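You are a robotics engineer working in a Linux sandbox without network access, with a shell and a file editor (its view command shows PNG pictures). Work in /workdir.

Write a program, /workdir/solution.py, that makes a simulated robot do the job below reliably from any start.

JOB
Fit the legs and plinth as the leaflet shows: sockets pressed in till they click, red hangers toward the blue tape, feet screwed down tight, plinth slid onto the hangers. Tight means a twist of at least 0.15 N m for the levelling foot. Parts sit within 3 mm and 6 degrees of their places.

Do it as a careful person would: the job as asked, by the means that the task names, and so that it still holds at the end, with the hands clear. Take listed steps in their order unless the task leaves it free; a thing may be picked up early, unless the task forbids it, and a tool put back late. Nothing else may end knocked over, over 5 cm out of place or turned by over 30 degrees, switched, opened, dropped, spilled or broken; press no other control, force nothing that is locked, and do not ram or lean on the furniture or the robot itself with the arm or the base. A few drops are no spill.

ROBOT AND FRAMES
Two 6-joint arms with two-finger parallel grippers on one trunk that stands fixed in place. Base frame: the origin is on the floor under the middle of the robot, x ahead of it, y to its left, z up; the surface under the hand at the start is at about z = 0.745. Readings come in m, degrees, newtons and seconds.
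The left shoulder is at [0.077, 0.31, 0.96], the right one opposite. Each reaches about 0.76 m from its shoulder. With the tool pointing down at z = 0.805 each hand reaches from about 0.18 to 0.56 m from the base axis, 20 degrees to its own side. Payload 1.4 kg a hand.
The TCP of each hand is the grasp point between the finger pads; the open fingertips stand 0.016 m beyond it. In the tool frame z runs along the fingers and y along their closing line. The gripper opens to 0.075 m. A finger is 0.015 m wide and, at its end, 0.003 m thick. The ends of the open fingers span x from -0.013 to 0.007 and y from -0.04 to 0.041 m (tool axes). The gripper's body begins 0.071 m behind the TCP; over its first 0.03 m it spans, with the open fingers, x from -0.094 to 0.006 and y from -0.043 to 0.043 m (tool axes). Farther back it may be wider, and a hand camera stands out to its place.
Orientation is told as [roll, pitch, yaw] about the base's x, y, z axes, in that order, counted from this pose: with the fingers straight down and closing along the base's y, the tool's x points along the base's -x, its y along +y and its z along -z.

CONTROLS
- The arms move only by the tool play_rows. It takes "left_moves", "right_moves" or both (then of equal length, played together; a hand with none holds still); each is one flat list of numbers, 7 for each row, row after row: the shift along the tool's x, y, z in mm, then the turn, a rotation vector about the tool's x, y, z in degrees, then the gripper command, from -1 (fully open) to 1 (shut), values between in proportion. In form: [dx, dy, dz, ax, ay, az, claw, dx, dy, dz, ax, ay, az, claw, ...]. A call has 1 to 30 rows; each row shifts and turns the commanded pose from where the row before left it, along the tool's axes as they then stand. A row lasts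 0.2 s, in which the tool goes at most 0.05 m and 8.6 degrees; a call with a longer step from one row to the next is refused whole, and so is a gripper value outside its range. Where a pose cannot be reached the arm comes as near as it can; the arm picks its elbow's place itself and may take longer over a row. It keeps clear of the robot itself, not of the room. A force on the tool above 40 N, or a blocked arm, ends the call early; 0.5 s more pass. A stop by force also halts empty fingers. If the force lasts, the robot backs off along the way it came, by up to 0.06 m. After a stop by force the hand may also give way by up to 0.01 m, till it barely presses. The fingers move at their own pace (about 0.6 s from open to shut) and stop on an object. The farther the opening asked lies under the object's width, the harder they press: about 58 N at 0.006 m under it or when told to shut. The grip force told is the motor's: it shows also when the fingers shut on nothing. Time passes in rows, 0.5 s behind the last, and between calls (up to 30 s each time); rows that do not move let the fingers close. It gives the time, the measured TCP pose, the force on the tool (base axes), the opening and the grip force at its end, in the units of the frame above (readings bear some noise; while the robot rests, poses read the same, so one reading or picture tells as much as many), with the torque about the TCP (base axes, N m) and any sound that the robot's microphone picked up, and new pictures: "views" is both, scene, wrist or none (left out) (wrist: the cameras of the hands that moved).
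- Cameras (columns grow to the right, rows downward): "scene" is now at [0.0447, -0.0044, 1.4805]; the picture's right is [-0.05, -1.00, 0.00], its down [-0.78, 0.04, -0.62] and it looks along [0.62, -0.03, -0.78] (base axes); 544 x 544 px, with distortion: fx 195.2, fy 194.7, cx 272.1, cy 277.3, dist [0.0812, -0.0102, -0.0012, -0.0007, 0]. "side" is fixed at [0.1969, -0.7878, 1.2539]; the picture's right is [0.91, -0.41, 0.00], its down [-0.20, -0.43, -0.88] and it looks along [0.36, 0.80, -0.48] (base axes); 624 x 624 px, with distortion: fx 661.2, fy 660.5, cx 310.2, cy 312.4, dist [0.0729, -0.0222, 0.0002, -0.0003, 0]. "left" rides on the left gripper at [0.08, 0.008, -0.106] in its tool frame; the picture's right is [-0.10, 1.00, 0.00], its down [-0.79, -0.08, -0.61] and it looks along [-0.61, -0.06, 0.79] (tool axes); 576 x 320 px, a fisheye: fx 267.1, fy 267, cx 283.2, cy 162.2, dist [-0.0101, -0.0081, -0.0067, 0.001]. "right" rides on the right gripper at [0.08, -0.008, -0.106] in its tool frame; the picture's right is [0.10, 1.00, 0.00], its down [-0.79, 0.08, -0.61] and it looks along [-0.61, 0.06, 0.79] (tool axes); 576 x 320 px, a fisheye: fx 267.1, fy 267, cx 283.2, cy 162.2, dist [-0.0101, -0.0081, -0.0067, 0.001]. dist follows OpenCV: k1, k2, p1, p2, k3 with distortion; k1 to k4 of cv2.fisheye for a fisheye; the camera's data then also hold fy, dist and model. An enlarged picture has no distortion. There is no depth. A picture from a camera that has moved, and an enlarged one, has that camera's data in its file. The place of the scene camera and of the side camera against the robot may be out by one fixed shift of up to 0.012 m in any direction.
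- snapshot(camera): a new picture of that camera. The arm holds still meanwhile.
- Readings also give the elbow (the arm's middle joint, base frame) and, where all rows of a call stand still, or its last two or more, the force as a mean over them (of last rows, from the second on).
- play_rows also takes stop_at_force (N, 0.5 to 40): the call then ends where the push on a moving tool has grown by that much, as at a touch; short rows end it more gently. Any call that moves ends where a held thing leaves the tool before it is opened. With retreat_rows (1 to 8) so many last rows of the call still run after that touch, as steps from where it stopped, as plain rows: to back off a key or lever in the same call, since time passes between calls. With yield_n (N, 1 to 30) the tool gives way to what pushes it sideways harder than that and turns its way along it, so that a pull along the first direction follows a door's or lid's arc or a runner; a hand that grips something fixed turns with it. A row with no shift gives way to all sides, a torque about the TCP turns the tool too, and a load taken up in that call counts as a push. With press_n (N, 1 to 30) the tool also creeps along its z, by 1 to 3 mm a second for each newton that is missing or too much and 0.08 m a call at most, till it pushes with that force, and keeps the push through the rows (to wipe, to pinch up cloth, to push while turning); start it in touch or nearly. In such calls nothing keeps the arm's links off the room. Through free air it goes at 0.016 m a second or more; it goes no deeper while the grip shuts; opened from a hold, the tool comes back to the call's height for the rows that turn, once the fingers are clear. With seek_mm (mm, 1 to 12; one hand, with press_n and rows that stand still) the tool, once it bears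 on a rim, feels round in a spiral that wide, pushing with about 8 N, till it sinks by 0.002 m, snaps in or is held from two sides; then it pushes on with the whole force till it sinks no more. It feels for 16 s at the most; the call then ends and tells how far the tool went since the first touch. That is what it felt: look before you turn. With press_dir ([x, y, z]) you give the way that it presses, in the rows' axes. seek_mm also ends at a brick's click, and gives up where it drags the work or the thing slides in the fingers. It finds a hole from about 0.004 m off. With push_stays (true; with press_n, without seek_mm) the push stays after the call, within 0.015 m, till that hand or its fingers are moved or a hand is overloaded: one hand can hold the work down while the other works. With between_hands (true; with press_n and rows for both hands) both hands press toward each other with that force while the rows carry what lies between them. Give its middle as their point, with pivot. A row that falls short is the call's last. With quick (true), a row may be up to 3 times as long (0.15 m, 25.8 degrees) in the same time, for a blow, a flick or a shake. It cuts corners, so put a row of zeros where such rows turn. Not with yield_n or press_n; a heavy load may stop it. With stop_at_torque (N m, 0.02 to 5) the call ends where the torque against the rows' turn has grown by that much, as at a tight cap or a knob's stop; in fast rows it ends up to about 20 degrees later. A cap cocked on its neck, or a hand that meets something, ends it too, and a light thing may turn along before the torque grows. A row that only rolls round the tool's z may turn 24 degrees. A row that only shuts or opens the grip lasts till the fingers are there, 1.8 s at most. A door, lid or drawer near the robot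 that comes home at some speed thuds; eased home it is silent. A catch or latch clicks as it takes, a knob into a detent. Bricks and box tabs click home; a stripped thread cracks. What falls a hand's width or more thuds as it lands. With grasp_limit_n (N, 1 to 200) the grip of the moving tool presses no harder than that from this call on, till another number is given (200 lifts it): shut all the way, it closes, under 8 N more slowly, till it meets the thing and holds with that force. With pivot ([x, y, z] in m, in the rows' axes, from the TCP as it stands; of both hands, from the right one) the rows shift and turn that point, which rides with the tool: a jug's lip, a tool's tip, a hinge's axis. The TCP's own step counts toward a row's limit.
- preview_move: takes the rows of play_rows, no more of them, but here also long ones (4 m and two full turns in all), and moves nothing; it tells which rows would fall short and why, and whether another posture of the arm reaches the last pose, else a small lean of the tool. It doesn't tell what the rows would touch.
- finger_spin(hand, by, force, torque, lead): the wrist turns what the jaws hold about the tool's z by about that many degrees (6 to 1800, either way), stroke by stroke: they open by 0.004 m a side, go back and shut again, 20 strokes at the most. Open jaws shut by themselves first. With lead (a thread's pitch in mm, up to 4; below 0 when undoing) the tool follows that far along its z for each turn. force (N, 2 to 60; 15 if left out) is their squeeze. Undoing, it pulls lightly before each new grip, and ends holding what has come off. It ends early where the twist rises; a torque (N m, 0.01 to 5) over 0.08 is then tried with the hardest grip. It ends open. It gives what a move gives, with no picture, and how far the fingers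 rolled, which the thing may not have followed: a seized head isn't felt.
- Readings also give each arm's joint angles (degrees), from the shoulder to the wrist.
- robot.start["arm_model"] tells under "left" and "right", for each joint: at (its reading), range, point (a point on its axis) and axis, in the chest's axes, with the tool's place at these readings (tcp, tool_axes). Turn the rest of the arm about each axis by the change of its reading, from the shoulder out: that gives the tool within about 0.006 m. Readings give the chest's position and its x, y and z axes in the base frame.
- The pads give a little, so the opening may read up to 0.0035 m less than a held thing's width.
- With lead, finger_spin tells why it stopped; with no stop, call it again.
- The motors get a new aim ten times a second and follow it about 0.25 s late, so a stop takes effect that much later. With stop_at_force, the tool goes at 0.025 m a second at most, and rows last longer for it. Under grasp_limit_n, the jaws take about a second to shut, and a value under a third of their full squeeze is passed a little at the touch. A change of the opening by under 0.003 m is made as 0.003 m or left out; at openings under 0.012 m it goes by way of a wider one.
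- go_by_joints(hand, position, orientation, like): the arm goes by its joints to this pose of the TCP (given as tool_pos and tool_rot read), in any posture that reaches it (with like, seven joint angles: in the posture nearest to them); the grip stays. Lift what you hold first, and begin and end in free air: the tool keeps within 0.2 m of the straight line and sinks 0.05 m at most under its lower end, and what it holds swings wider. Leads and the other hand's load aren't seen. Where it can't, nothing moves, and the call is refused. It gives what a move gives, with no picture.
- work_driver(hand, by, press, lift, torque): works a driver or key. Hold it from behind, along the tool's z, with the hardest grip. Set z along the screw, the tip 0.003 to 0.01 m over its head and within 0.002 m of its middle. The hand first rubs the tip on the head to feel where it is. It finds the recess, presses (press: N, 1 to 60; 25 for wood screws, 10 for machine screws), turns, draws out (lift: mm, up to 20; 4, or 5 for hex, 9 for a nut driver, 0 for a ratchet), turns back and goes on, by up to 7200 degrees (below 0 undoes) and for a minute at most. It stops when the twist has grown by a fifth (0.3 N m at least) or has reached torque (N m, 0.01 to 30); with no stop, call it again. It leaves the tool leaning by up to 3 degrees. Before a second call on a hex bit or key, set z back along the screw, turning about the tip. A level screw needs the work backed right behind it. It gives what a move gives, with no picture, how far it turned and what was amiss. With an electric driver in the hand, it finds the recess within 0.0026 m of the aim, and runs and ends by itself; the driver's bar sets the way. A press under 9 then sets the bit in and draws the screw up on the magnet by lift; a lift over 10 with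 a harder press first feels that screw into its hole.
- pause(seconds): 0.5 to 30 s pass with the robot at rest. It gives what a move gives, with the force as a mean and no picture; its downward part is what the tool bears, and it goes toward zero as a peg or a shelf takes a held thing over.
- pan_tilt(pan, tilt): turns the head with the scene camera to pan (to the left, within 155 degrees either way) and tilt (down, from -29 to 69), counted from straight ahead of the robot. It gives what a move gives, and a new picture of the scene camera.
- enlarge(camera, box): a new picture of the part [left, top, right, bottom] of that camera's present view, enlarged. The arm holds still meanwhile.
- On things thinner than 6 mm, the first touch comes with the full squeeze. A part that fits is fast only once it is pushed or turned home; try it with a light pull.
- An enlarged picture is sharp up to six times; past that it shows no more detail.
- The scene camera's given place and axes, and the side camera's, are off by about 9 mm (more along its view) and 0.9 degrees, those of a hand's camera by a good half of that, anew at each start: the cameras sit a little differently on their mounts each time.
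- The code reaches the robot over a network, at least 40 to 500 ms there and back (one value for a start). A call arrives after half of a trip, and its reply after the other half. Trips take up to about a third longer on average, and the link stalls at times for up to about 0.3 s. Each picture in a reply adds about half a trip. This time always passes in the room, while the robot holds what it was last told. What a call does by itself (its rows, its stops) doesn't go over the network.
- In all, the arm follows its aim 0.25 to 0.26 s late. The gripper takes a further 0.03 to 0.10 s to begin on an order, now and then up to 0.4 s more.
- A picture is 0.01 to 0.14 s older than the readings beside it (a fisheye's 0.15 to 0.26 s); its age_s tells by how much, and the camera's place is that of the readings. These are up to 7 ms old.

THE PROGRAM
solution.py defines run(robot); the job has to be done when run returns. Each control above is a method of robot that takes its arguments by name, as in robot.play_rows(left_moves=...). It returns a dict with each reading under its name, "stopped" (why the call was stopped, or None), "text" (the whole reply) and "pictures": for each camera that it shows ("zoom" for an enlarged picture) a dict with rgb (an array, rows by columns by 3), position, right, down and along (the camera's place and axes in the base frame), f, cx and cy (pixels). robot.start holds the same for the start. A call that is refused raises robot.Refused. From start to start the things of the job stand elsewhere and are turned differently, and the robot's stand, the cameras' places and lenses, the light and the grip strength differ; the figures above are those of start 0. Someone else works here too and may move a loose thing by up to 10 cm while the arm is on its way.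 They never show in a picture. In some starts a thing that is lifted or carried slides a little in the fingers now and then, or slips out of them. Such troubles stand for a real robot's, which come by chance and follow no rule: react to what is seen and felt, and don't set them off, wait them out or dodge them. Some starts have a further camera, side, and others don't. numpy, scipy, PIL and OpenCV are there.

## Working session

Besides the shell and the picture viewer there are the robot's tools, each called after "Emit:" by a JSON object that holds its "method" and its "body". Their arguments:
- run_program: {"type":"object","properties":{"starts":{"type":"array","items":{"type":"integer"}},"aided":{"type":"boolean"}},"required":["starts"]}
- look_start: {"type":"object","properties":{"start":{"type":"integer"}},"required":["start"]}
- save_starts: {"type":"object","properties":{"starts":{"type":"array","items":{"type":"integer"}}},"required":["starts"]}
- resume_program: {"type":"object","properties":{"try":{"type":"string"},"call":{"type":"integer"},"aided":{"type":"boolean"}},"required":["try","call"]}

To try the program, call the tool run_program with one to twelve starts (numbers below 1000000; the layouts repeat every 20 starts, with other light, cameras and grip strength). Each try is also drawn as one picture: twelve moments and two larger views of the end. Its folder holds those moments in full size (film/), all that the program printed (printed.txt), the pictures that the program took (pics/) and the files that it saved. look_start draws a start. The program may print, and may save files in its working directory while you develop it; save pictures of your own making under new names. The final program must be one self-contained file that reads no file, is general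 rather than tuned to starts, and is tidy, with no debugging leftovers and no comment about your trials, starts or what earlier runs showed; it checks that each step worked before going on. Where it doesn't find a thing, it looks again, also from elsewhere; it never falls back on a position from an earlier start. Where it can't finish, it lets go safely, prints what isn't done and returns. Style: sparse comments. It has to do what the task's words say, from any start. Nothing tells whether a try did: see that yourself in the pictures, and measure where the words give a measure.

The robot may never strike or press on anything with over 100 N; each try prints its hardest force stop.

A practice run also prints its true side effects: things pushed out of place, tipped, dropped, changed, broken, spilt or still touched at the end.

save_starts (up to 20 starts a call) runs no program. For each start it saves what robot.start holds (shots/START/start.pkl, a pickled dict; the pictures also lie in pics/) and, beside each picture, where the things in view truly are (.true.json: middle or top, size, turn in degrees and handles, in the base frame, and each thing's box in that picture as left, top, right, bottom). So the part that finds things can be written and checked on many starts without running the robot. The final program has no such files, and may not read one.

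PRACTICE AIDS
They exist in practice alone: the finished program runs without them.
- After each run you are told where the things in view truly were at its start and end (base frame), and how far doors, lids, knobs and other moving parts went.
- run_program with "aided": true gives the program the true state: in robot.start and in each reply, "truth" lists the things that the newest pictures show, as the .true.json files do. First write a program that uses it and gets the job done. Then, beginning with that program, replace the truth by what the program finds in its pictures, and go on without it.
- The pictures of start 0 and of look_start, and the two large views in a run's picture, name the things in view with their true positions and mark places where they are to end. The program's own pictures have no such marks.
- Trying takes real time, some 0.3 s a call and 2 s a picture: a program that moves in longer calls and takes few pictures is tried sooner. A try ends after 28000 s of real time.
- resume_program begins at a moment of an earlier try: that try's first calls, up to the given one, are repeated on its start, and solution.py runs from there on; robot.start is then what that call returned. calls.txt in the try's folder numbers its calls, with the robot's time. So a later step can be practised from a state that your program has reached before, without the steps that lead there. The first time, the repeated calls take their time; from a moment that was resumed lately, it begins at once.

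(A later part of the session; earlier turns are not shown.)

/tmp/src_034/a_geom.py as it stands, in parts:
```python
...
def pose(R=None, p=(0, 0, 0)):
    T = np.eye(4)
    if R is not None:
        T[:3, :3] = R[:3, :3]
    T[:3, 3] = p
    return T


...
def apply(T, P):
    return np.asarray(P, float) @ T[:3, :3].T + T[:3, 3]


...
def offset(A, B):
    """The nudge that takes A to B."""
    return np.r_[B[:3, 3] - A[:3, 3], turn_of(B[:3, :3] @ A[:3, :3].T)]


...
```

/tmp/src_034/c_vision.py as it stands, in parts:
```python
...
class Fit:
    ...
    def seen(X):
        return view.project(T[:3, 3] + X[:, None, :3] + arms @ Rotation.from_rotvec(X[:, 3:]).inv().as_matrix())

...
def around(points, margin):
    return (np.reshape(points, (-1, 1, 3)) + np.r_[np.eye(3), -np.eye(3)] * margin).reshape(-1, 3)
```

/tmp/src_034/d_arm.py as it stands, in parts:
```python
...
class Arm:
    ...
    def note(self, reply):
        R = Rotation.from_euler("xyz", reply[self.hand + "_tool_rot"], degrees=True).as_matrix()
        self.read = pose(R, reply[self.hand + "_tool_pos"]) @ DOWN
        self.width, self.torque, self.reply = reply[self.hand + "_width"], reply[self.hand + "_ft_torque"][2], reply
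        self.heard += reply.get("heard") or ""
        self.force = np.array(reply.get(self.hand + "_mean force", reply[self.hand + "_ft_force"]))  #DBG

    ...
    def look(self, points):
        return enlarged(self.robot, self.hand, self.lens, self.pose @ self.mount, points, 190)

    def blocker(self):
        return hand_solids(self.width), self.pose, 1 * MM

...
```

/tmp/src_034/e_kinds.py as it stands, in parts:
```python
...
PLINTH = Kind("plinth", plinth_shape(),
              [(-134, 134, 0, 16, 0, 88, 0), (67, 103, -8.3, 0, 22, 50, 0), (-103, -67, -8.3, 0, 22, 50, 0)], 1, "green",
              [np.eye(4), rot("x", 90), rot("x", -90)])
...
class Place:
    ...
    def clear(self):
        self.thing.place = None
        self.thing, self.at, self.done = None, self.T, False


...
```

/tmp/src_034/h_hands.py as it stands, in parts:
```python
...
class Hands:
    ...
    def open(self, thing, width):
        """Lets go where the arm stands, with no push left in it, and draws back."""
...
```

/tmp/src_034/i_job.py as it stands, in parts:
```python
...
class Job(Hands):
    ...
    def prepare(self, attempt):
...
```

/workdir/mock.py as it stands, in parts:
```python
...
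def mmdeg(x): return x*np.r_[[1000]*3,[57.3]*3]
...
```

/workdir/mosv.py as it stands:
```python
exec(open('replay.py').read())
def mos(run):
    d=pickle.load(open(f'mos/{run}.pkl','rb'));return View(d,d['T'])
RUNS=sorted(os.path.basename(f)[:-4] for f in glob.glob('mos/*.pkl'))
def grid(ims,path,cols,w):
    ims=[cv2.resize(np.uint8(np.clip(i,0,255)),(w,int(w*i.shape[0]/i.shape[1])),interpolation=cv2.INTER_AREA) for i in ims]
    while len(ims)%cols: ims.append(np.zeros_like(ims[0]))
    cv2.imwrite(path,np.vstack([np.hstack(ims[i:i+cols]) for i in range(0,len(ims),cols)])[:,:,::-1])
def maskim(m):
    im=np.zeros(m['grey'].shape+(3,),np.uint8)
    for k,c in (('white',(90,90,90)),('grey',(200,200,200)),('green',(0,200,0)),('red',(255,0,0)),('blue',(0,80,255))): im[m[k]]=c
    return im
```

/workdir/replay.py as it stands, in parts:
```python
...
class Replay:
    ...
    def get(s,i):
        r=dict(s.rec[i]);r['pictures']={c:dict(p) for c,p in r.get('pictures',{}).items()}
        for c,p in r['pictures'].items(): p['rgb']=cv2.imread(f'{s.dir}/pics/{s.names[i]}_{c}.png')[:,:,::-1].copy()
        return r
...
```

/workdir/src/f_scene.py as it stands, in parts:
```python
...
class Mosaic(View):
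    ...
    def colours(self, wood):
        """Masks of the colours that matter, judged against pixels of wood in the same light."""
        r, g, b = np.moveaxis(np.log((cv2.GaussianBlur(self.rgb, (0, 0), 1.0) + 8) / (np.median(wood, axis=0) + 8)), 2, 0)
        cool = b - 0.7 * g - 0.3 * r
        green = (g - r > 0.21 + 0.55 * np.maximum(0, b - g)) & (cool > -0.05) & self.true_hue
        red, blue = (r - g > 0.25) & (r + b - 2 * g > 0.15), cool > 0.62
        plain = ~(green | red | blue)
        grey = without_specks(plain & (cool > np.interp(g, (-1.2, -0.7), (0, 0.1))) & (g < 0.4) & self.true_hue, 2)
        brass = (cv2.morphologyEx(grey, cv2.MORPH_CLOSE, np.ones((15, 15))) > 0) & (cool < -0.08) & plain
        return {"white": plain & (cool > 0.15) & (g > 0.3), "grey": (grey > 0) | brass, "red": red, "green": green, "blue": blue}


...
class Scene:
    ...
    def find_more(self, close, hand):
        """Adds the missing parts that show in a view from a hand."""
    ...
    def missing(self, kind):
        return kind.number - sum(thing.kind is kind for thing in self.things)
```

View /tmp/a.png

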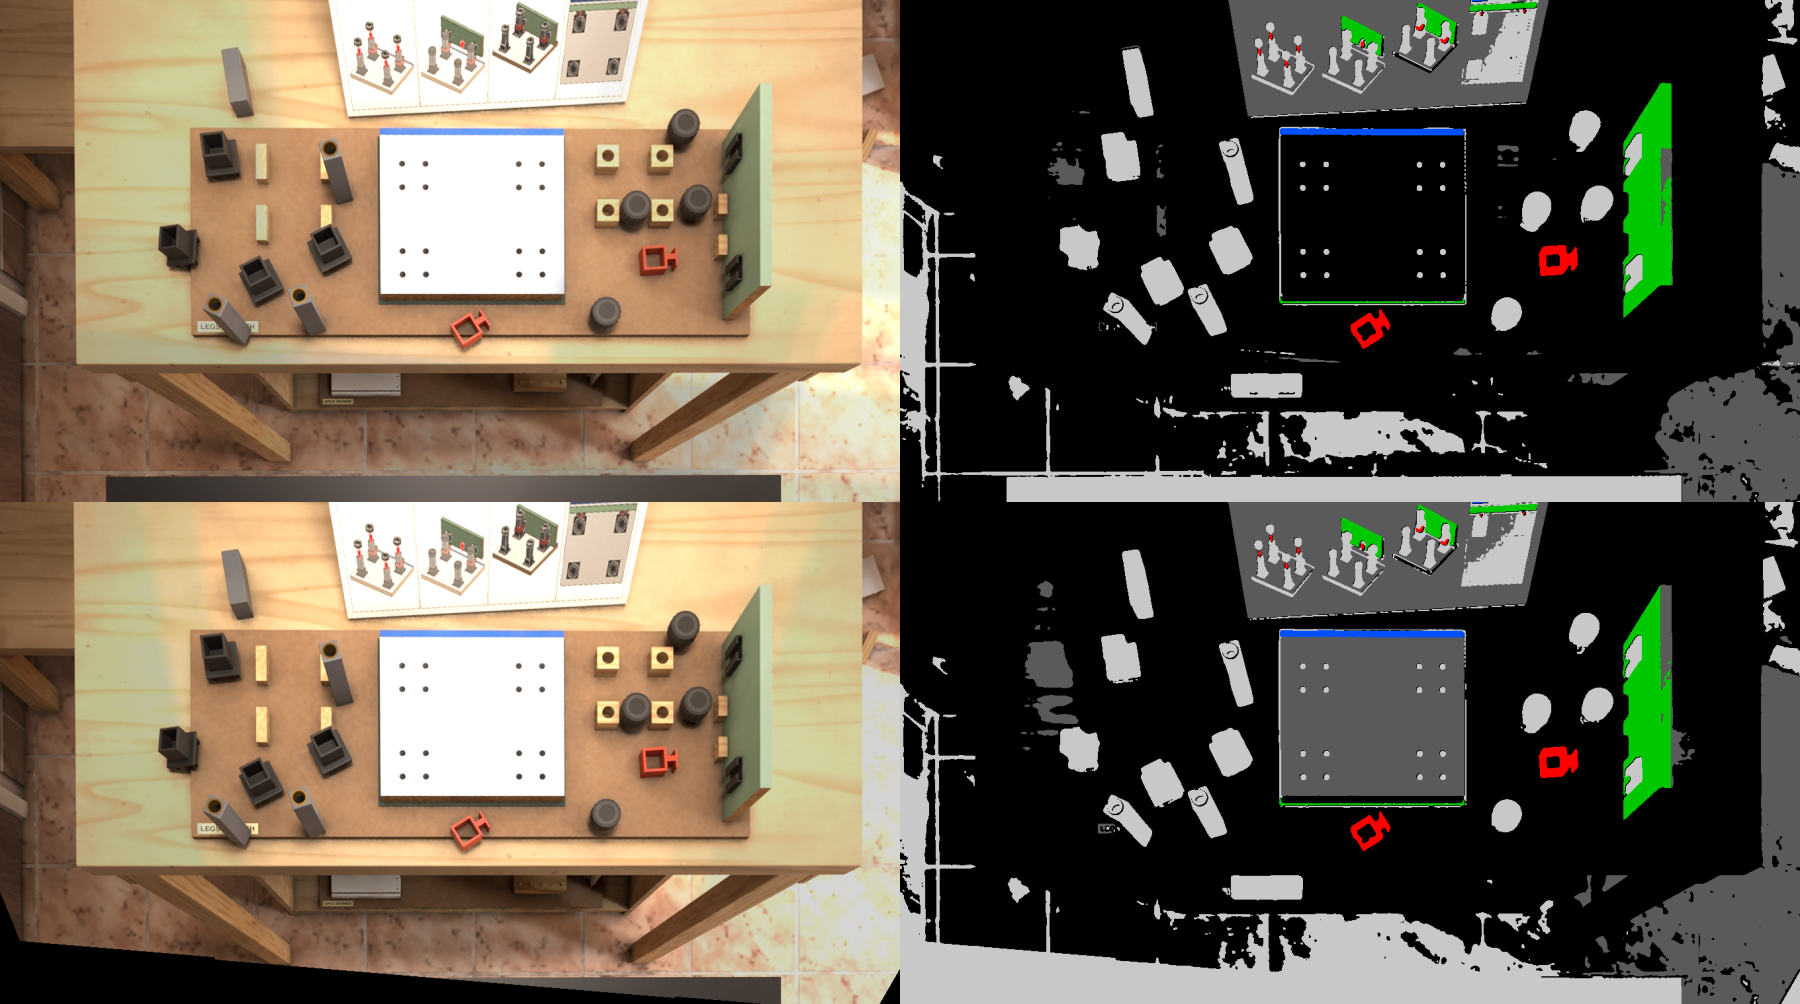

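```bash
cd /workdir; sed -i 's/"white": plain & (cool > 0.15)/"white": plain \& (cool > 0.19)/' src/f_scene.py; cat > tsweep.py <<'EOF'
exec(open('mosv.py').read())
def log(*a): pass
dbg=dbg_scene=dbg_more=log
R=Replay('034_start301');job=Job(R);job.prepare(0);s=job.scene;truth=[t for t in s.loose if t.kind is PLINTH][0]
keep=list(s.loose);ims=[]
_ex=Scene.examine;seen=[]
def ex(s,kind,T,view,free,blockers):
    f=_ex(s,kind,T,view,free,blockers);seen.append((round(f.merit,2),round(f.support,2),f.count,np.round(mmdeg(offset(truth.T,f.T)))));return f
Scene.examine=ex
_fp=Scene.find_parts
def fp(s,view,free,*a):
    if len(ims)>=0: m=maskim(s.masks);m[~free]//=3;ims.extend([view.rgb[:,680:],m[:,680:]])
    _fp(s,view,free,*a)
Scene.find_parts=fp
for i in range(52,80):
    r=R.rec[i]
    for a in job.arms:
        if r['call']=='enlarge' and r['args']['camera']==a.hand:
            R.i=i-1;a.note(R.get(i-1));close=a.look(around(apply(a.pose,[0,0,.1]),.1));s.loose=[t for t in keep if t is not truth];seen.clear()
            if a.pose[1,3]>-.2: continue
            s.find_more(close,a.blocker());print(i,a.hand,a.pose[:3,3],'missing',s.missing(PLINTH),sorted(seen,key=lambda x:-x[0])[:2])
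grid(ims,'/tmp/a.png',4,450)
EOF
python3 tsweep.py
```

```text
73 right [ 0.466 -0.307  0.873] missing 1 [(np.float64(0.36), 0.51, 114, array([  8., -80.,   9., -89., -11.,   3.])), (np.float64(0.36), 0.51, 114, array([  8., -80.,   9., -89., -11.,   3.]))]
75 right [ 0.592 -0.276  0.876] missing 1 [(np.float64(0.15), 0.3, 473, array([ 82.,  18.,  -3.,  -0.,  -1., -33.])), (np.float64(0.15), 0.3, 429, array([ 81.,  18.,  -2.,  -1.,  -1., -33.]))]
77 right [ 0.462 -0.488  0.875] missing 1 [(np.float64(0.31), 0.41, 448, array([-68.,  -3.,  -0.,   0.,  -1.,  -5.])), (np.float64(0.31), 0.41, 448, array([-68.,  -3.,  -0.,   0.,  -1.,  -5.]))]
79 right [ 0.593 -0.456  0.878] missing 1 [(np.float64(0.21), 0.28, 355, array([ 146.,  -34.,    8.,    2.,  -52., -164.])), (np.float64(0.18), 0.25, 381, array([ 152.,  -35.,   -1.,    1.,  -51., -164.]))]
```

View /tmp/a.png

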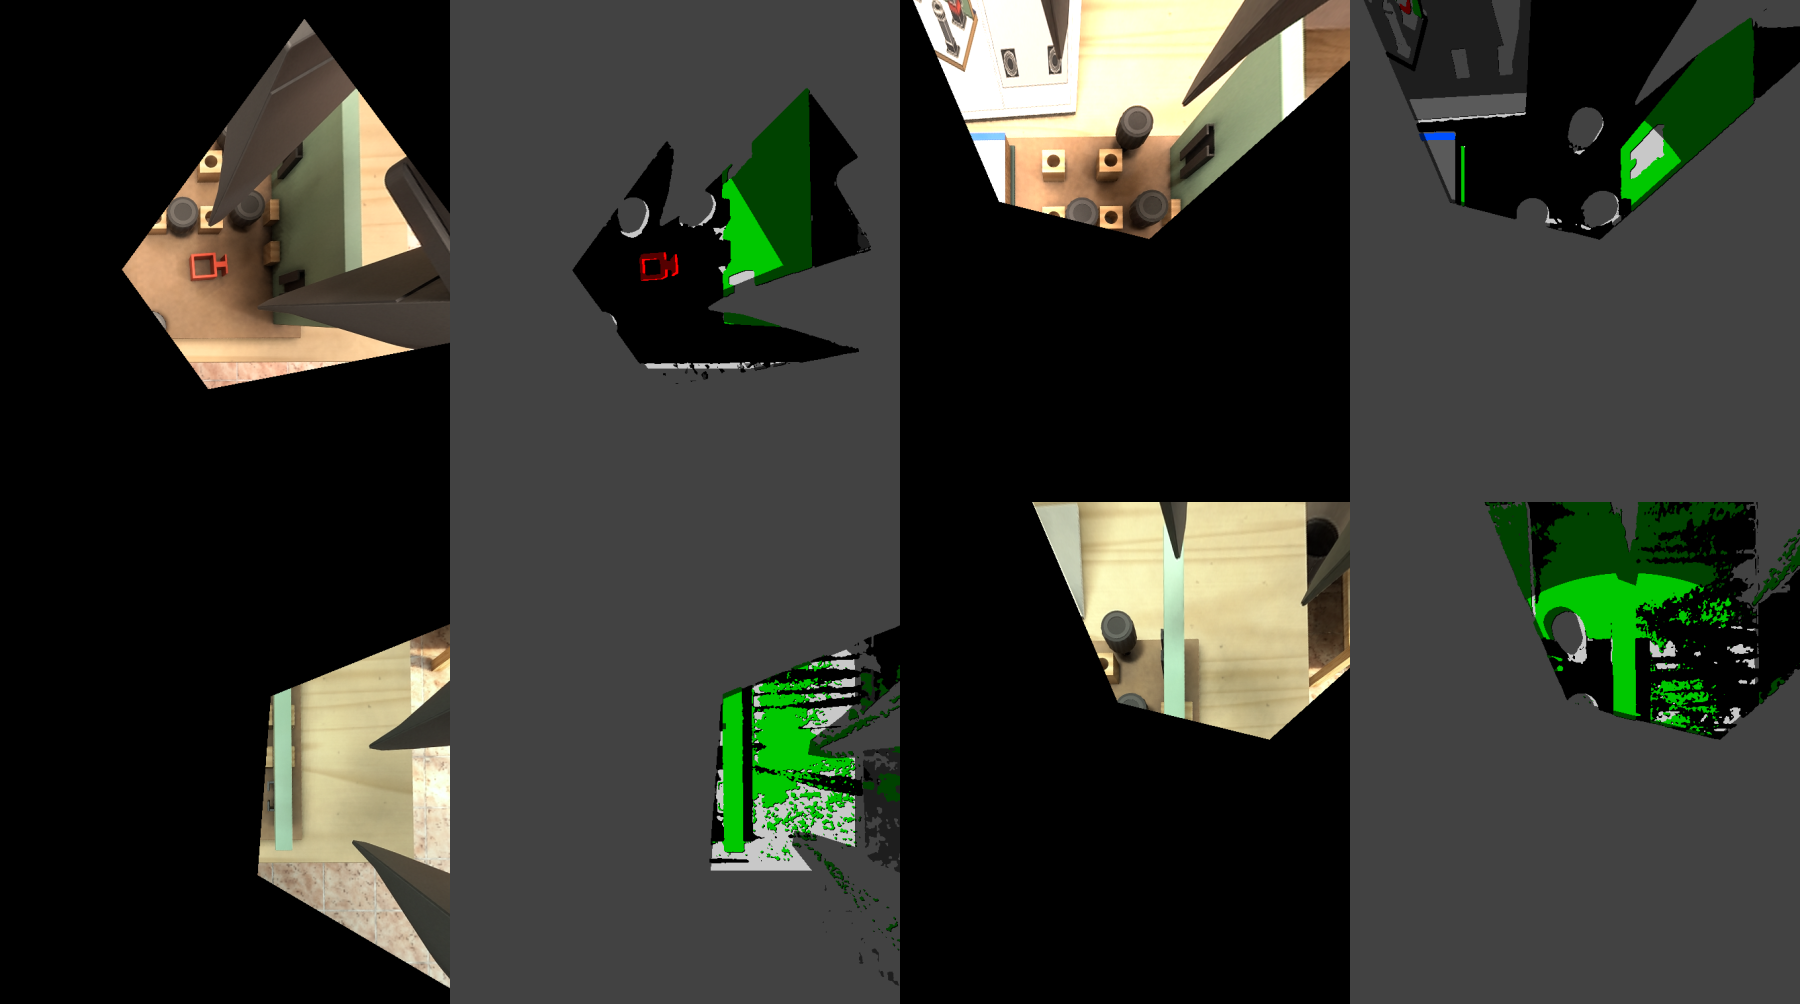

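```bash
cd /workdir && ls && wc -l src/*.py && cat final.sh build.sh && diff -r /tmp/src_034 src
```

```text
__pycache__
all20.sh
build.sh
dev.py
dv.py
exp
final.sh
inspect0.py
kin0.py
lab
lg.sh
mk.sh
mklab.py
mkmos.py
mock.py
mont.py
mos
mosv.py
path.py
pics
plot.py
replay.py
rr.py
runs
sh.py
shots
solution.py
src
src_v1
st.py
start0
sub.py
survey.py
t1.py
t10.py
t11.py
t12.py
t13.py
t14.py
t15.py
t16.py
t17.py
t18.py
t19.py
t2.py
t20.py
t21.py
t22.py
t23.py
t24.py
t25.py
t26.py
t27.py
t28.py
t29.py
t3.py
t30.py
t4.py
t5.py
t6.py
t7.py
t70.py
t8.py
t9.py
t_a.py
t_b.py
t_c.py
t_d.py
tlate.py
tsweep.py
   100 src/a_geom.py
   209 src/b_shapes.py
   243 src/c_vision.py
   175 src/d_arm.py
   104 src/e_kinds.py
   393 src/f_scene.py
   387 src/g_plan.py
   327 src/h_hands.py
   502 src/i_job.py
  2440 total
#!/bin/sh
# src/*.py without the #DBG lines -> solution.py
cat src/*.py | grep -v '#DBG$' > solution.py
python3 -m py_compile solution.py
#!/bin/sh
# ./build.sh [extra files] : src/*.py (+ dev extras) -> solution.py
cat src/*.py "$@" > solution.py
python3 -m py_compile solution.py
diff -r /tmp/src_034/f_scene.py src/f_scene.py
11,32d10
< def mosaic(views, tint):
<     """Views from one spot joined into one that looks straight down, 1 mm to a pixel, in the colours of `tint`."""
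<     x0, x1, y0, y1 = BENCH
<     eye = views[0].T[:3, 3]
<     xs, ys = np.arange(x1, x0, -MM, dtype=np.float32), np.arange(y1, y0, -MM, dtype=np.float32)
<     P = np.stack(np.broadcast_arrays(xs[:, None], ys, np.float32(TRAY_Z)), -1)
<     total, weights = np.zeros(P.shape, np.float32), np.full(P.shape[:2] + (1,), 1e-6, np.float32)
<     coarse = P[::12, ::12].reshape(-1, 3)
<     for view in views:
<         u = view.project(coarse)
<         shared = view.inside(u)
<         if shared.sum() < 10:
<             continue
<         gain = np.nanmedian((tint(coarse[shared]) + 5) / (sample(cv2.blur(view.rgb, (5, 5)), u[shared][None])[0] + 5), axis=0)
<         u = view.project(P)
<         weight = np.clip(np.minimum(u, view.limit - u).min(-1, keepdims=True) / 30, 0, 1).astype(np.float32)**2
<         total += sample(view.rgb, u) * gain * weight
<         weights += weight
<     pic = {"rgb": total / weights, "f": (eye[2] - TRAY_Z) / MM, "cx": (y1 - eye[1]) / MM, "cy": (x1 - eye[0]) / MM}
<     return View(pic, pose(np.array([[0, -1, 0], [-1, 0, 0], [0, 0, -1]]), eye))
< 
< 
37,47c15,51
< def colours(rgb, wood):
<     """Masks of the colours that matter, judged against pixels of wood in the same light."""
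<     rgb = cv2.GaussianBlur(rgb, (0, 0), 1.0)
<     r, g, b = np.moveaxis(np.log((rgb + 8) / (np.median(wood, axis=0) + 8)), 2, 0)
<     cool, glare = b - 0.7 * g - 0.3 * r, rgb[..., 0] > np.maximum(195, 1.03 * rgb[..., 1])
<     green = (g - r > 0.21 + 0.55 * np.maximum(0, b - g)) & (cool > -0.05) & ~glare
<     red, blue = (r - g > 0.25) & (r + b - 2 * g > 0.15), cool > 0.62
<     plain = ~(green | red | blue)
<     grey = without_specks(plain & (cool > np.interp(g, (-1.2, -0.7), (0, 0.1))) & (g < 0.4) & ~glare, 2)
<     brass = (cv2.morphologyEx(grey, cv2.MORPH_CLOSE, np.ones((15, 15))) > 0) & (cool < -0.08) & plain
<     return {"white": plain & (cool > 0.15) & (g > 0.3), "grey": (grey > 0) | brass, "red": red, "green": green, "blue": blue}
---
> class Mosaic(View):
>     """Views from one spot joined into one that looks straight down, 1 mm to a pixel, in the colours of `tint`."""
> 
>     def __init__(self, views, tint):
>         x0, x1, y0, y1 = BENCH
>         eye = views[0].T[:3, 3]
>         xs, ys = np.arange(x1, x0, -MM, dtype=np.float32), np.arange(y1, y0, -MM, dtype=np.float32)
>         P = np.stack(np.broadcast_arrays(xs[:, None], ys, np.float32(TRAY_Z)), -1)
>         total, glare = np.zeros(P.shape, np.float32), np.zeros(P.shape[:2], np.float32)
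>         weights, coarse = glare + 1e-6, P[::12, ::12].reshape(-1, 3)
>         wanted = tint(coarse)
>         for view in views:
>             u = view.project(coarse)
>             seen = sample(cv2.blur(view.rgb, (5, 5)), u[None])[0]
>             shared = view.inside(u) & (np.maximum(wanted, seen).max(1) < 232)
>             if shared.sum() < 10:
>                 continue
>             gain = np.median((wanted[shared] + 5) / (seen[shared] + 5), axis=0)
>             u = view.project(P)
>             seen, weight = sample(view.rgb, u), np.clip(np.minimum(u, view.limit - u).min(-1) / 30, 0, 1).astype(np.float32)**2
>             total += seen * gain * weight[..., None]
>             glare += (seen[..., 0] > 244) * weight
>             weights += weight
>         pic = {"rgb": total / weights[..., None], "f": (eye[2] - TRAY_Z) / MM, "cx": (y1 - eye[1]) / MM, "cy": (x1 - eye[0]) / MM}
>         super().__init__(pic, pose(np.array([[0, -1, 0], [-1, 0, 0], [0, 0, -1]]), eye))
>         self.true_hue = cv2.blur(glare / weights, (3, 3)) < 0.25
> 
>     def colours(self, wood):
>         """Masks of the colours that matter, judged against pixels of wood in the same light."""
>         r, g, b = np.moveaxis(np.log((cv2.GaussianBlur(self.rgb, (0, 0), 1.0) + 8) / (np.median(wood, axis=0) + 8)), 2, 0)
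>         cool = b - 0.7 * g - 0.3 * r
>         green = (g - r > 0.21 + 0.55 * np.maximum(0, b - g)) & (cool > -0.05) & self.true_hue
>         red, blue = (r - g > 0.25) & (r + b - 2 * g > 0.15), cool > 0.62
>         plain = ~(green | red | blue)
>         grey = without_specks(plain & (cool > np.interp(g, (-1.2, -0.7), (0, 0.1))) & (g < 0.4) & self.true_hue, 2)
>         brass = (cv2.morphologyEx(grey, cv2.MORPH_CLOSE, np.ones((15, 15))) > 0) & (cool < -0.08) & plain
>         return {"white": plain & (cool > 0.19) & (g > 0.3), "grey": (grey > 0) | brass, "red": red, "green": green, "blue": blue}
187c191
<         return mosaic([View(tile, camera_pose(tile)) for tile in tiles],
---
>         return Mosaic([View(tile, camera_pose(tile)) for tile in tiles],
195c199
<         tape = colours(view.rgb, view.rgb[view.rgb.max(2) > 0][::50])["blue"]
---
>         tape = view.colours(view.rgb[view.rgb.max(2) > 0][::50])["blue"]
201c205
<         self.masks = colours(view.rgb, self.tray_pixels())
---
>         self.masks = view.colours(self.tray_pixels())
215c219
<         view = mosaic([close], lambda P: np.where(plain(P)[:, None], sample(self.view.rgb, self.view.project(P)[None])[0], np.nan))
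---
>         view = Mosaic([close], lambda P: np.where(plain(P)[:, None], sample(self.view.rgb, self.view.project(P)[None])[0], np.nan))
218c222
<         self.masks = colours(np.where(free[..., None], view.rgb, self.view.rgb), self.tray_pixels())
---
>         self.masks = view.colours(self.tray_pixels())
368,370c372,375
<                 if stage == "as before":
<                     fits = [self.examine(kind, thing.T, view, free, blockers) for thing in before if thing.kind is kind]
<                 else:
---
>                 fits = []
>                 if stage in ("as before", "any way"):
>                     fits += [self.examine(kind, thing.T, view, free, blockers) for thing in before if thing.kind is kind]
>                 if stage != "as before":
372c377
<                     fits = self.sightings(kind, view, free, rests, blockers)
---
>                     fits += self.sightings(kind, view, free, rests, blockers)
```

```bash
cd /workdir && cat src/f_scene.py
```

```text
# ---------------------------------------------------------------- what is where on the bench

BENCH = (0.14, 0.9, -0.68, 0.68)
MAT = (0.016, 0.0)
LEANING = {kind: [rot("y", tilt) for tilt in (18, 36, 56, 74, 125, 150)] for kind in PARTS}
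LEANING[PLINTH] = [rot("x", tilt) for tilt in (-65, -35, 35, 65)]


def without_specks(mask, width):
    return cv2.morphologyEx(np.uint8(mask), cv2.MORPH_OPEN, np.ones((width, width)))


class Mosaic(View):
    """Views from one spot joined into one that looks straight down, 1 mm to a pixel, in the colours of `tint`."""

    def __init__(self, views, tint):
        x0, x1, y0, y1 = BENCH
        eye = views[0].T[:3, 3]
        xs, ys = np.arange(x1, x0, -MM, dtype=np.float32), np.arange(y1, y0, -MM, dtype=np.float32)
        P = np.stack(np.broadcast_arrays(xs[:, None], ys, np.float32(TRAY_Z)), -1)
        total, glare = np.zeros(P.shape, np.float32), np.zeros(P.shape[:2], np.float32)
        weights, coarse = glare + 1e-6, P[::12, ::12].reshape(-1, 3)
        wanted = tint(coarse)
        for view in views:
            u = view.project(coarse)
            seen = sample(cv2.blur(view.rgb, (5, 5)), u[None])[0]
            shared = view.inside(u) & (np.maximum(wanted, seen).max(1) < 232)
            if shared.sum() < 10:
                continue
            gain = np.median((wanted[shared] + 5) / (seen[shared] + 5), axis=0)
            u = view.project(P)
            seen, weight = sample(view.rgb, u), np.clip(np.minimum(u, view.limit - u).min(-1) / 30, 0, 1).astype(np.float32)**2
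            total += seen * gain * weight[..., None]
            glare += (seen[..., 0] > 244) * weight
            weights += weight
        pic = {"rgb": total / weights[..., None], "f": (eye[2] - TRAY_Z) / MM, "cx": (y1 - eye[1]) / MM, "cy": (x1 - eye[0]) / MM}
        super().__init__(pic, pose(np.array([[0, -1, 0], [-1, 0, 0], [0, 0, -1]]), eye))
        self.true_hue = cv2.blur(glare / weights, (3, 3)) < 0.25

    def colours(self, wood):
        """Masks of the colours that matter, judged against pixels of wood in the same light."""
        r, g, b = np.moveaxis(np.log((cv2.GaussianBlur(self.rgb, (0, 0), 1.0) + 8) / (np.median(wood, axis=0) + 8)), 2, 0)
        cool = b - 0.7 * g - 0.3 * r
        green = (g - r > 0.21 + 0.55 * np.maximum(0, b - g)) & (cool > -0.05) & self.true_hue
        red, blue = (r - g > 0.25) & (r + b - 2 * g > 0.15), cool > 0.62
        plain = ~(green | red | blue)
        grey = without_specks(plain & (cool > np.interp(g, (-1.2, -0.7), (0, 0.1))) & (g < 0.4) & self.true_hue, 2)
        brass = (cv2.morphologyEx(grey, cv2.MORPH_CLOSE, np.ones((15, 15))) > 0) & (cool < -0.08) & plain
        return {"white": plain & (cool > 0.19) & (g > 0.3), "grey": (grey > 0) | brass, "red": red, "green": green, "blue": blue}


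def silhouette(shape, T, view):
    """The rows and columns of the pixels that a shape covers."""
    outlines = [np.round(view.project(apply(T, corners))).astype(np.int32) for corners in shape.boxes]
    low, high = (np.clip(bound(np.concatenate(outlines), 0), -100, view.limit + 100) for bound in (np.min, np.max))
    patch = np.zeros((high - low + 1)[::-1], np.uint8)
    for o in outlines:
        cv2.fillConvexPoly(patch, cv2.convexHull(o - low), 1)
    rows, columns = np.nonzero(patch)
    return np.clip(rows + low[1], 0, view.limit[1]), np.clip(columns + low[0], 0, view.limit[0])


def blobs(mask, least):
    """The pixels (column, row) of each connected patch, the largest first."""
    _, labels, stats, _ = cv2.connectedComponentsWithStats(mask.astype(np.uint8))
    order = [i for i in np.argsort(-stats[:, cv2.CC_STAT_AREA]) if i and stats[i, cv2.CC_STAT_AREA] >= least]
    return [np.argwhere(labels == i)[:, ::-1] for i in order[:6]]


def heading(P):
    x, y = np.linalg.svd(P[:, :2] - P[:, :2].mean(0), full_matrices=False)[2][0]
    return math.degrees(math.atan2(y, x))


def tilts(kind, T, degrees=14):
    c = apply(T, kind.shape.middle) / MM
    return [about(rot(axis, side * degrees), c) @ T for axis in "xy" for side in (1, -1)]


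def deeper(guesses, view, step, steps=(0, -1, 1)):
    """Each guess also nearer to the camera and farther from it."""
    return [moved(T, unit(T[:3, 3] - view.T[:3, 3]) * step * i) for T in guesses for i in steps]


def right_way_round(kind, T, view, blockers):
    """Tells a post's brass end from its plain one, and the plinth's clip side from its front, by colour."""
    def tint(F, points, way):
        P = apply(F, np.array(points) * MM)
        P = P[view.inside(view.project(P)) & ~covered(P, view.T, blockers)]
        if len(P) > 5 and unit(view.T[:3, 3] - P.mean(0)) @ F[:3, :3] @ way > 0.2:
            return sample(view.rgb, view.project(P)[None])[0].T + 8
        return None

    if kind not in (POST, PLINTH):
        return T
    other = T @ (about(rot("y", 180), (0, 0, 39)) if kind is POST else about(rot("z", 180), (0, 8, 0)))
    votes = 0
    for F, vote in ((T, 1), (other, -1)):
        if kind is POST:
            ring, body = tint(F, np.c_[circle(9.4, n=16), np.full(16, 78)], UP), view.rgb[silhouette(kind.shape, F, view)].T + 8
            if ring is not None:
                votes += vote if np.percentile(ring[1] / ring[2], 60) > 1.2 * np.percentile(body[1] / body[2], 35) else -vote
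        else:
            clips, face = (tint(F, list(itertools.product(xs, [y], range(27, 48, 4))), [0, -1, 0])
                           for xs, y in (((-99, -95, -75, -71, 71, 75, 95, 99), -8.3), ((-50, -40, 40, 50), 0)))
            if clips is not None and face is not None:
                votes += vote if np.percentile(clips[1] / clips[0], 40) < np.median(face[1] / face[0]) - 0.07 else -vote
    return other if votes < 0 else T


def on_clips(thing):
    return thing.kind is PLINTH and thing.T[2, 1] > 0.85


def off_axis(kind, T, seat, view):
    """How far a part is from its seat. Its distance from the camera is uncertain, so it is slid toward the seat's axis."""
    middle = apply(T, kind.shape.middle)
    ray, miss = unit(middle - view.T[:3, 3]), middle - apply(seat, kind.shape.middle)
    return miss - ray * np.clip(ray[:2] @ miss[:2] / (ray[:2] @ ray[:2] + 0.03), -5 * MM, 5 * MM)


class Scene:
    def __init__(self, robot):
        self.robot, self.places, self.lengthwise = robot, places(), np.zeros(3)
        self.forget()

    def forget(self):
        self.fix, self.loose = np.eye(4), []
        self.board = self.tray = self.leaflet = self.view = self.masks = None

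    @property
    def fitted(self):
        return [place.thing for place in self.places if place.thing]

    @property
    def things(self):
        return self.loose + self.fitted + [t for t in (self.board, self.tray, self.leaflet) if t]

    def move_board(self, T):
        self.board.T = moved(level(T), UP * (BOARD_Z - T[2, 3]))
        for thing in self.fitted:
            thing.T = self.board.T @ thing.place.at

    def assembly(self, without=None):
        """The floor with all that is fitted to it, as one shape."""
        whole = Shape(0)
        whole.add(BOARD.shape, np.eye(4))
        for thing in self.fitted:
            if thing is not without:
                whole.add(thing.kind.shape, thing.place.at)
        return whole.done()

    def ground(self, P):
        z = np.full(len(P), TABLE_Z)
        for thing, middle, half, top in ((self.tray, 0, (0.151, 0.416), TRAY_Z), (self.tray, MAT, (0.13, 0.144), TRAY_Z + 2 * MM),
                                         (self.board, 0, (0.129, 0.115), BOARD_Z)):
            if thing:
                z[(np.abs(apply(inv(thing.T), P)[:, :2] - middle) < half).all(1)] = top
        return z

    def grounded(self, shape, T, way=-UP):
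        """T moved along `way` till the shape touches what lies under it."""
        for _ in range(2):
            P = apply(T, shape.corners)
            T = moved(T, way * (P[:, 2] - self.ground(P)).min() / -way[2])
        return T

    def settled(self, kind, T, within=9):
        """T turned into the nearest way of lying at rest, if that is within so many degrees."""
        ups = np.array([(rest @ same)[2, :3] for rest in kind.rests for same in kind.same]) @ T[:3, :3].T
        up = ups[ups[:, 2].argmax()]
        if angle(up, UP) > within:
            return T
        upright = pose(turn(unit(np.cross(up, UP)) * math.radians(angle(up, UP))))
        return self.grounded(kind.shape, about(upright, apply(T, kind.shape.middle) / MM) @ T)

    def overview(self):
        plain = self.robot.snapshot(camera="scene")["pictures"]["scene"]
        area = BENCH if self.tray is None else (self.tray.T[0, 3] - 0.24, min(BENCH[1], self.tray.T[0, 3] + 0.33),
                                                self.tray.T[1, 3] - 0.6, self.tray.T[1, 3] + 0.6)
        u = pixels(plain, apply(inv(camera_pose(plain)), list(itertools.product(area[:2], area[2:], (TABLE_Z, 0.84)))))
        low, span, side = u.min(0), np.ptp(u, axis=0), 0.56 * plain["f"]
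        counts = np.ceil(span / (0.92 * side)).astype(int)
        tiles, limit = [], np.array(plain["rgb"].shape[1::-1])
        for index in np.ndindex(*counts):
            middle = np.clip(low + span * (np.array(index) + 0.5) / counts, side / 2, limit - side / 2)
            box = [int(b) for b in (*(middle - side / 2), *(middle + side / 2))]
            tiles.append(self.robot.enlarge(camera="scene", box=box)["pictures"]["zoom"])
        return Mosaic([View(tile, camera_pose(tile)) for tile in tiles],
                      lambda P: sample(np.float32(plain["rgb"]), pixels(plain, apply(inv(camera_pose(plain)), P))[None])[0])

    def survey(self):
        """Finds everything anew. The arms have to be out of the way."""
        self.lengthwise = next((thing.T[:3, 0] for thing in self.things if thing.kind is PLINTH), self.lengthwise)
        self.view = view = self.overview()
        given, view.T = view.T, self.fix @ view.T
        tape = view.colours(view.rgb[view.rgb.max(2) > 0][::50])["blue"]
        self.find_board(view, tape)
        if self.tray is None:
            self.find_tray(view)
            self.fix = view.T @ inv(given)
            self.find_board(view, tape)
        self.masks = view.colours(self.tray_pixels())
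        if self.leaflet is None:
            self.find_leaflet(view, self.masks["white"])
        self.check_places(view)
        before, self.loose = self.loose, []
        self.find_parts(view, self.searched(view), before)

    def find_more(self, close, hand):
        """Adds the missing parts that show in a view from a hand."""
        def plain(P):
            near = np.linalg.norm(P - close.T[:3, 3], axis=1) < 0.36
            near[near] = ~covered(P[near], close.T, [(*hand[:2], 5 * MM)])
            return near

        view = Mosaic([close], lambda P: np.where(plain(P)[:, None], sample(self.view.rgb, self.view.project(P)[None])[0], np.nan))
        free = self.searched(view)
        free[free] = plain(view.on_plane(np.argwhere(free)[:, ::-1], TRAY_Z))
        self.masks = view.colours(self.tray_pixels())
        self.find_parts(view, free, (), [hand], 0.72)

    def tray_pixels(self):
        """Pixels of the overview that show the bare tray. They are told from what stands on it by their warmth."""
        x, y = np.mgrid[-0.14:0.14:0.005, -0.4:0.4:0.005].reshape(2, -1)
        rgb = sample(self.view.rgb, self.view.project(apply(self.tray.T, np.c_[x, y, 0 * x]))[None])[0]
        warmth = (rgb[:, 0] + 8) / (rgb[:, 2] + 8)
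        return rgb[np.abs(warmth / np.percentile(warmth, 70) - 1) < 0.08]

    def find_board(self, view, blue):
        guesses = [self.board.T] if self.board else []
        for tape in blobs(blue, 700)[:2]:
            P = view.on_plane(tape, BOARD_Z)
            guesses += [pose(rot("z", heading(P) + back), P.mean(0)) @ shift(y=-0.1146) for back in (0, 180)]
        found = Fit(None)
        if guesses:
            guesses = deeper(guesses, view, 12 * MM, range(-1, 2) if self.tray else range(-8, 9))
            found = search(self.assembly(), guesses, [view], spread([20, 20, 8], [0.3, 0.3, 3]), (), 0.02, 6)
        if not found.good(0.55):
            raise Trouble("the floor is not to be seen")
        self.board = self.board or Thing(BOARD, found.T)
        ray = view.T[:3, 3] - found.T[:3, 3]
        self.move_board(moved(found.T, ray * (BOARD_Z - found.T[2, 3]) / ray[2]))
        self.board_fit = found

    def find_tray(self, view):
        """The tray is large and level, so it also shows how the scene camera truly stands."""
        view.T = raised(view.T, BOARD_Z - self.board_fit.T[2, 3])
        guesses = [pose(rot("z", yaw), [*self.board.T[:2, 3], TRAY_Z]) for yaw in np.arange(-8, 8.1, 0.8)]
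        blockers = [self.board.blocker(8 * MM)]
        found = search(TRAY.shape, guesses, [view], spread(20, 1.5), blockers, 0.13, 5)
        found = fit(TRAY.shape, found.T, [view], spread(20, 1.5), blockers)
        if not found.good(0.4):
            raise Trouble("the tray is not to be seen")
        self.tray = Thing(TRAY, pose(level(found.T), [*found.T[:2, 3], TRAY_Z]))
        view.T = self.tray.T @ inv(found.T) @ view.T
        self.tray_fit = found  #DBG

    def find_leaflet(self, view, white):
        white[silhouette(BOARD.shape, self.board.T, view)] = False
        sheet = np.zeros(white.shape, np.uint8)
        for blob in blobs(without_specks(white, 4), 1500):
            x, y, _ = apply(inv(self.tray.T), view.on_plane(blob.mean(0), TRAY_Z))
            if x > 0.16 and abs(y) < 0.32:
                sheet[blob[:, 1], blob[:, 0]] = 1
        cv2.fillConvexPoly(sheet, cv2.convexHull(np.argwhere(sheet)[:, ::-1].astype(np.int32).reshape(-1, 1, 2)), 1)
        pic = {"rgb": np.repeat(sheet[..., None] * 200, 3, 2), "f": view.f, "cx": view.centre[0], "cy": view.centre[1]}
        P = view.on_plane(np.argwhere(sheet)[::20, ::-1], TABLE_Z)
        low = P[P[:, 0] < P[:, 0].min() + 0.09]
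        guesses = [pose(rot("z", yaw) @ rot("y", -60), [P[:, 0].min() + 0.01, (low[:, 1].min() + low[:, 1].max()) / 2, TABLE_Z])
                   for yaw in range(-12, 13)]
        outline, prior = [View(pic, view.T)], spread([20, 20, 0.5], [0.1, 0.3, 3])
        found = search(LEAFLET.shape, guesses, outline, prior, (), 0.04, 6)
        found = fit(LEAFLET.shape, found.T, outline, prior, reaches=(24, 16, 12, 8, 4, 3))
        self.leaflet = Thing(LEAFLET, found.T)
        self.leaflet_fit = found  #DBG

    def check_places(self, view):
        """Gives up the places whose parts have gone from them, and takes on parts that have been left at theirs."""
        for place in reversed(self.places):
            if place.thing and not any(other.thing and other.base is place for other in self.places):
                blockers = [thing.blocker() for thing in self.fitted if thing is not place.thing]
                found = search(place.kind.shape, [place.thing.T], [view], spread(3, 2), blockers, 5 * MM)
                log("  still", place.kind.name, found.support, found.count)  #DBG
                if found.count > 40 and found.support < 0.45:
                    place.clear()
        for place in self.places:
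            if place.tries and not place.thing and (place.base is None or place.base.thing):
                kind, seat = place.kind, self.board.T @ place.T
                guesses = [raised(seat, z) for z in np.linspace(0, TOUCH[kind], 12)]
                found = search(kind.shape, guesses, [view], spread(1.5, 2), [thing.blocker() for thing in self.fitted], 2 * MM)
                miss = off_axis(kind, found.T, seat, view)
                colour = self.masks[kind.colour][silhouette(kind.shape, found.T, view)].mean()
                log("  left?", kind.name, found.support, found.count, miss / MM, colour)  #DBG
                if found.good(0.72, 40) and size(miss[:2]) < 3 * MM and miss[2] < TOUCH[kind] - 1 * MM and colour > 0.4:
                    place.fill(Thing(kind, found.T), miss[2])
        self.move_board(self.board.T)

    def agreement(self, kind, T, view, free):
        """How well a part at T covers its colour, and no more."""
        mask, patch = self.masks[kind.colour], silhouette(kind.shape, T, view)
        if not free[patch].any():
            return 0.0
        window = tuple(slice(max(0, i.min() - 6), i.max() + 7) for i in patch)
        inside = np.zeros(mask[window].shape, np.uint8)
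        inside[patch[0] - window[0].start, patch[1] - window[1].start] = 1
        band = cv2.dilate(inside, np.ones((11, 11))) > cv2.dilate(inside, np.ones((3, 3)))
        spill = (mask & free)[window][band].mean() if band.any() else 1
        return mask[patch][free[patch]].mean() * min(1, 2.5 * free[patch].mean()) * (1 - spill)

    def examine(self, kind, T, view, free, blockers):
        """Fits a part near T that lies on the bench, perhaps tilted on an edge."""
        prior, best = spread([10, 10, 1], 6), Fit(T)
        for start in [T] + tilts(kind, T):
            for reaches in ((6, 4, 3), (3, 2, 2)):
                start = self.grounded(kind.shape, start, unit(apply(start, kind.shape.middle) - view.T[:3, 3]))
                if reaches[0] > 3:
                    start = slide(kind.shape, start, view, blockers, 8)[1]
                found = fit(kind.shape, start, [view], prior, blockers, reaches=reaches)
                start = right_way_round(kind, found.T, view, blockers)
            found.merit = found.support * (found.count > 24) * self.agreement(kind, found.T, view, free)**0.5
            best = max(best, found, key=lambda f: f.merit)
            if not 0.4 < best.merit < 0.9:
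                break
        return best

    def sightings(self, kind, view, free, rests, blockers):
        """Fits of a part, lying in one of the given ways, wherever its colour shows."""
        mask = without_specks(self.masks[kind.colour] & free, 3 if kind is HANGER else 9)
        if kind is PLINTH:
            groups = [(blob.mean(0), [rot("z", heading(view.on_plane(blob, TRAY_Z)) + d) @ rest
                                      for d in np.arange(-12, 13, 1.5) for rest in rests]) for blob in blobs(mask, 1500)]
        else:
            turns = [T for rest in rests for T in kind.lying(rest, 15)]
            dense = cv2.blur(np.float32(mask), (18, 18))[::20, ::20] > (0.25 if kind is HANGER else 0.45)
            groups = [(cell[::-1] * 20, turns) for cell in np.argwhere(dense)]
        slid = []
        for u, turns in groups[::-1][:150]:
            way, tries = unit(view.rays(u)), []
            for T in turns:
                T = self.grounded(kind.shape, moved(T, view.on_plane(u, 0.78) - apply(T, kind.shape.middle)), way)
                tries.append(slide(kind.shape, T, view, blockers[-1:], 30 if kind is PLINTH else 14))
            slid += [(score * self.agreement(kind, T, view, free), T) for score, T in sorted(tries, key=lambda s: -s[0])[:5]]
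        chosen = []
        for _, T in sorted(slid, key=lambda s: -s[0]):
            gaps = [size(apply(T, kind.shape.middle) - apply(other, kind.shape.middle)) for other in chosen]
            if len(chosen) < 4 + 4 * self.missing(kind) and np.sum(np.less(gaps, 15 * MM)) < 3:
                chosen.append(T)
        return [self.examine(kind, T, view, free, blockers) for T in chosen]

    def searched(self, view):
        """The pixels in which parts are looked for: on the tray or near it, and not on what is known."""
        rows, columns = np.indices(view.rgb.shape[:2], np.float32)
        P = view.on_plane(np.stack([columns, rows], -1), TRAY_Z)
        x, y, _ = np.moveaxis(apply(inv(self.tray.T), P), 2, 0)
        free = (x > -0.2) & (x < 0.36) & (np.abs(y) < 0.58) & (cv2.erode(view.rgb.max(2), np.ones((9, 9))) > 0)
        x, y, _ = np.moveaxis(apply(inv(level(self.leaflet.T)), P), 2, 0)
        free &= (x < 0.02) | (np.abs(y) > 0.215)
        free[silhouette(LEAFLET.shape, self.leaflet.T @ shift(x=0.1), view)] = False
        for thing in self.fitted + self.loose:
            free[silhouette(thing.kind.shape, thing.T, view)] = False
        return free

    def find_parts(self, view, free, before, screens=(), doubtful=0.5):
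        for stage, least in (("as before", 0.76), ("as usual", 0.76), ("lying", 0.76), ("any way", doubtful)):
            late = stage in ("lying", "any way")
            blockers = [thing.blocker() for thing in (self.loose + self.fitted if late else []) + [self.leaflet]] + list(screens)
            found = []
            for kind in (k for k in PARTS if self.missing(k)):
                fits = []
                if stage in ("as before", "any way"):
                    fits += [self.examine(kind, thing.T, view, free, blockers) for thing in before if thing.kind is kind]
                if stage != "as before":
                    rests = {"as usual": kind.rests[:1], "lying": kind.rests, "any way": kind.rests + LEANING[kind]}[stage]
                    fits += self.sightings(kind, view, free, rests, blockers)
                found += [(kind, f) for f in fits]
            for kind, f in sorted(found, key=lambda c: -c[1].merit * c[1].count**0.1):
                merit = f.support * self.agreement(kind, f.T, view, free)**0.5
                thing = Thing(kind, f.T)
                if on_clips(thing) and f.T[:3, 0] @ self.lengthwise < 0:
                    # Its two long edges look alike, but in falling over it keeps the way that its length points.
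                    thing.T = f.T @ about(rot("y", 180), (0, 8, 44))
                apart = all(size(other.middle - thing.middle) > 15 * MM for other in self.loose)
                if self.missing(kind) and f.count > 24 and merit > least and apart:
                    self.loose.append(thing)
                    thing.info = (stage, f.support, merit)  #DBG
                    free[silhouette(kind.shape, f.T, view)] = False
        self.free = free  #DBG

    def missing(self, kind):
        return kind.number - sum(thing.kind is kind for thing in self.things)
```

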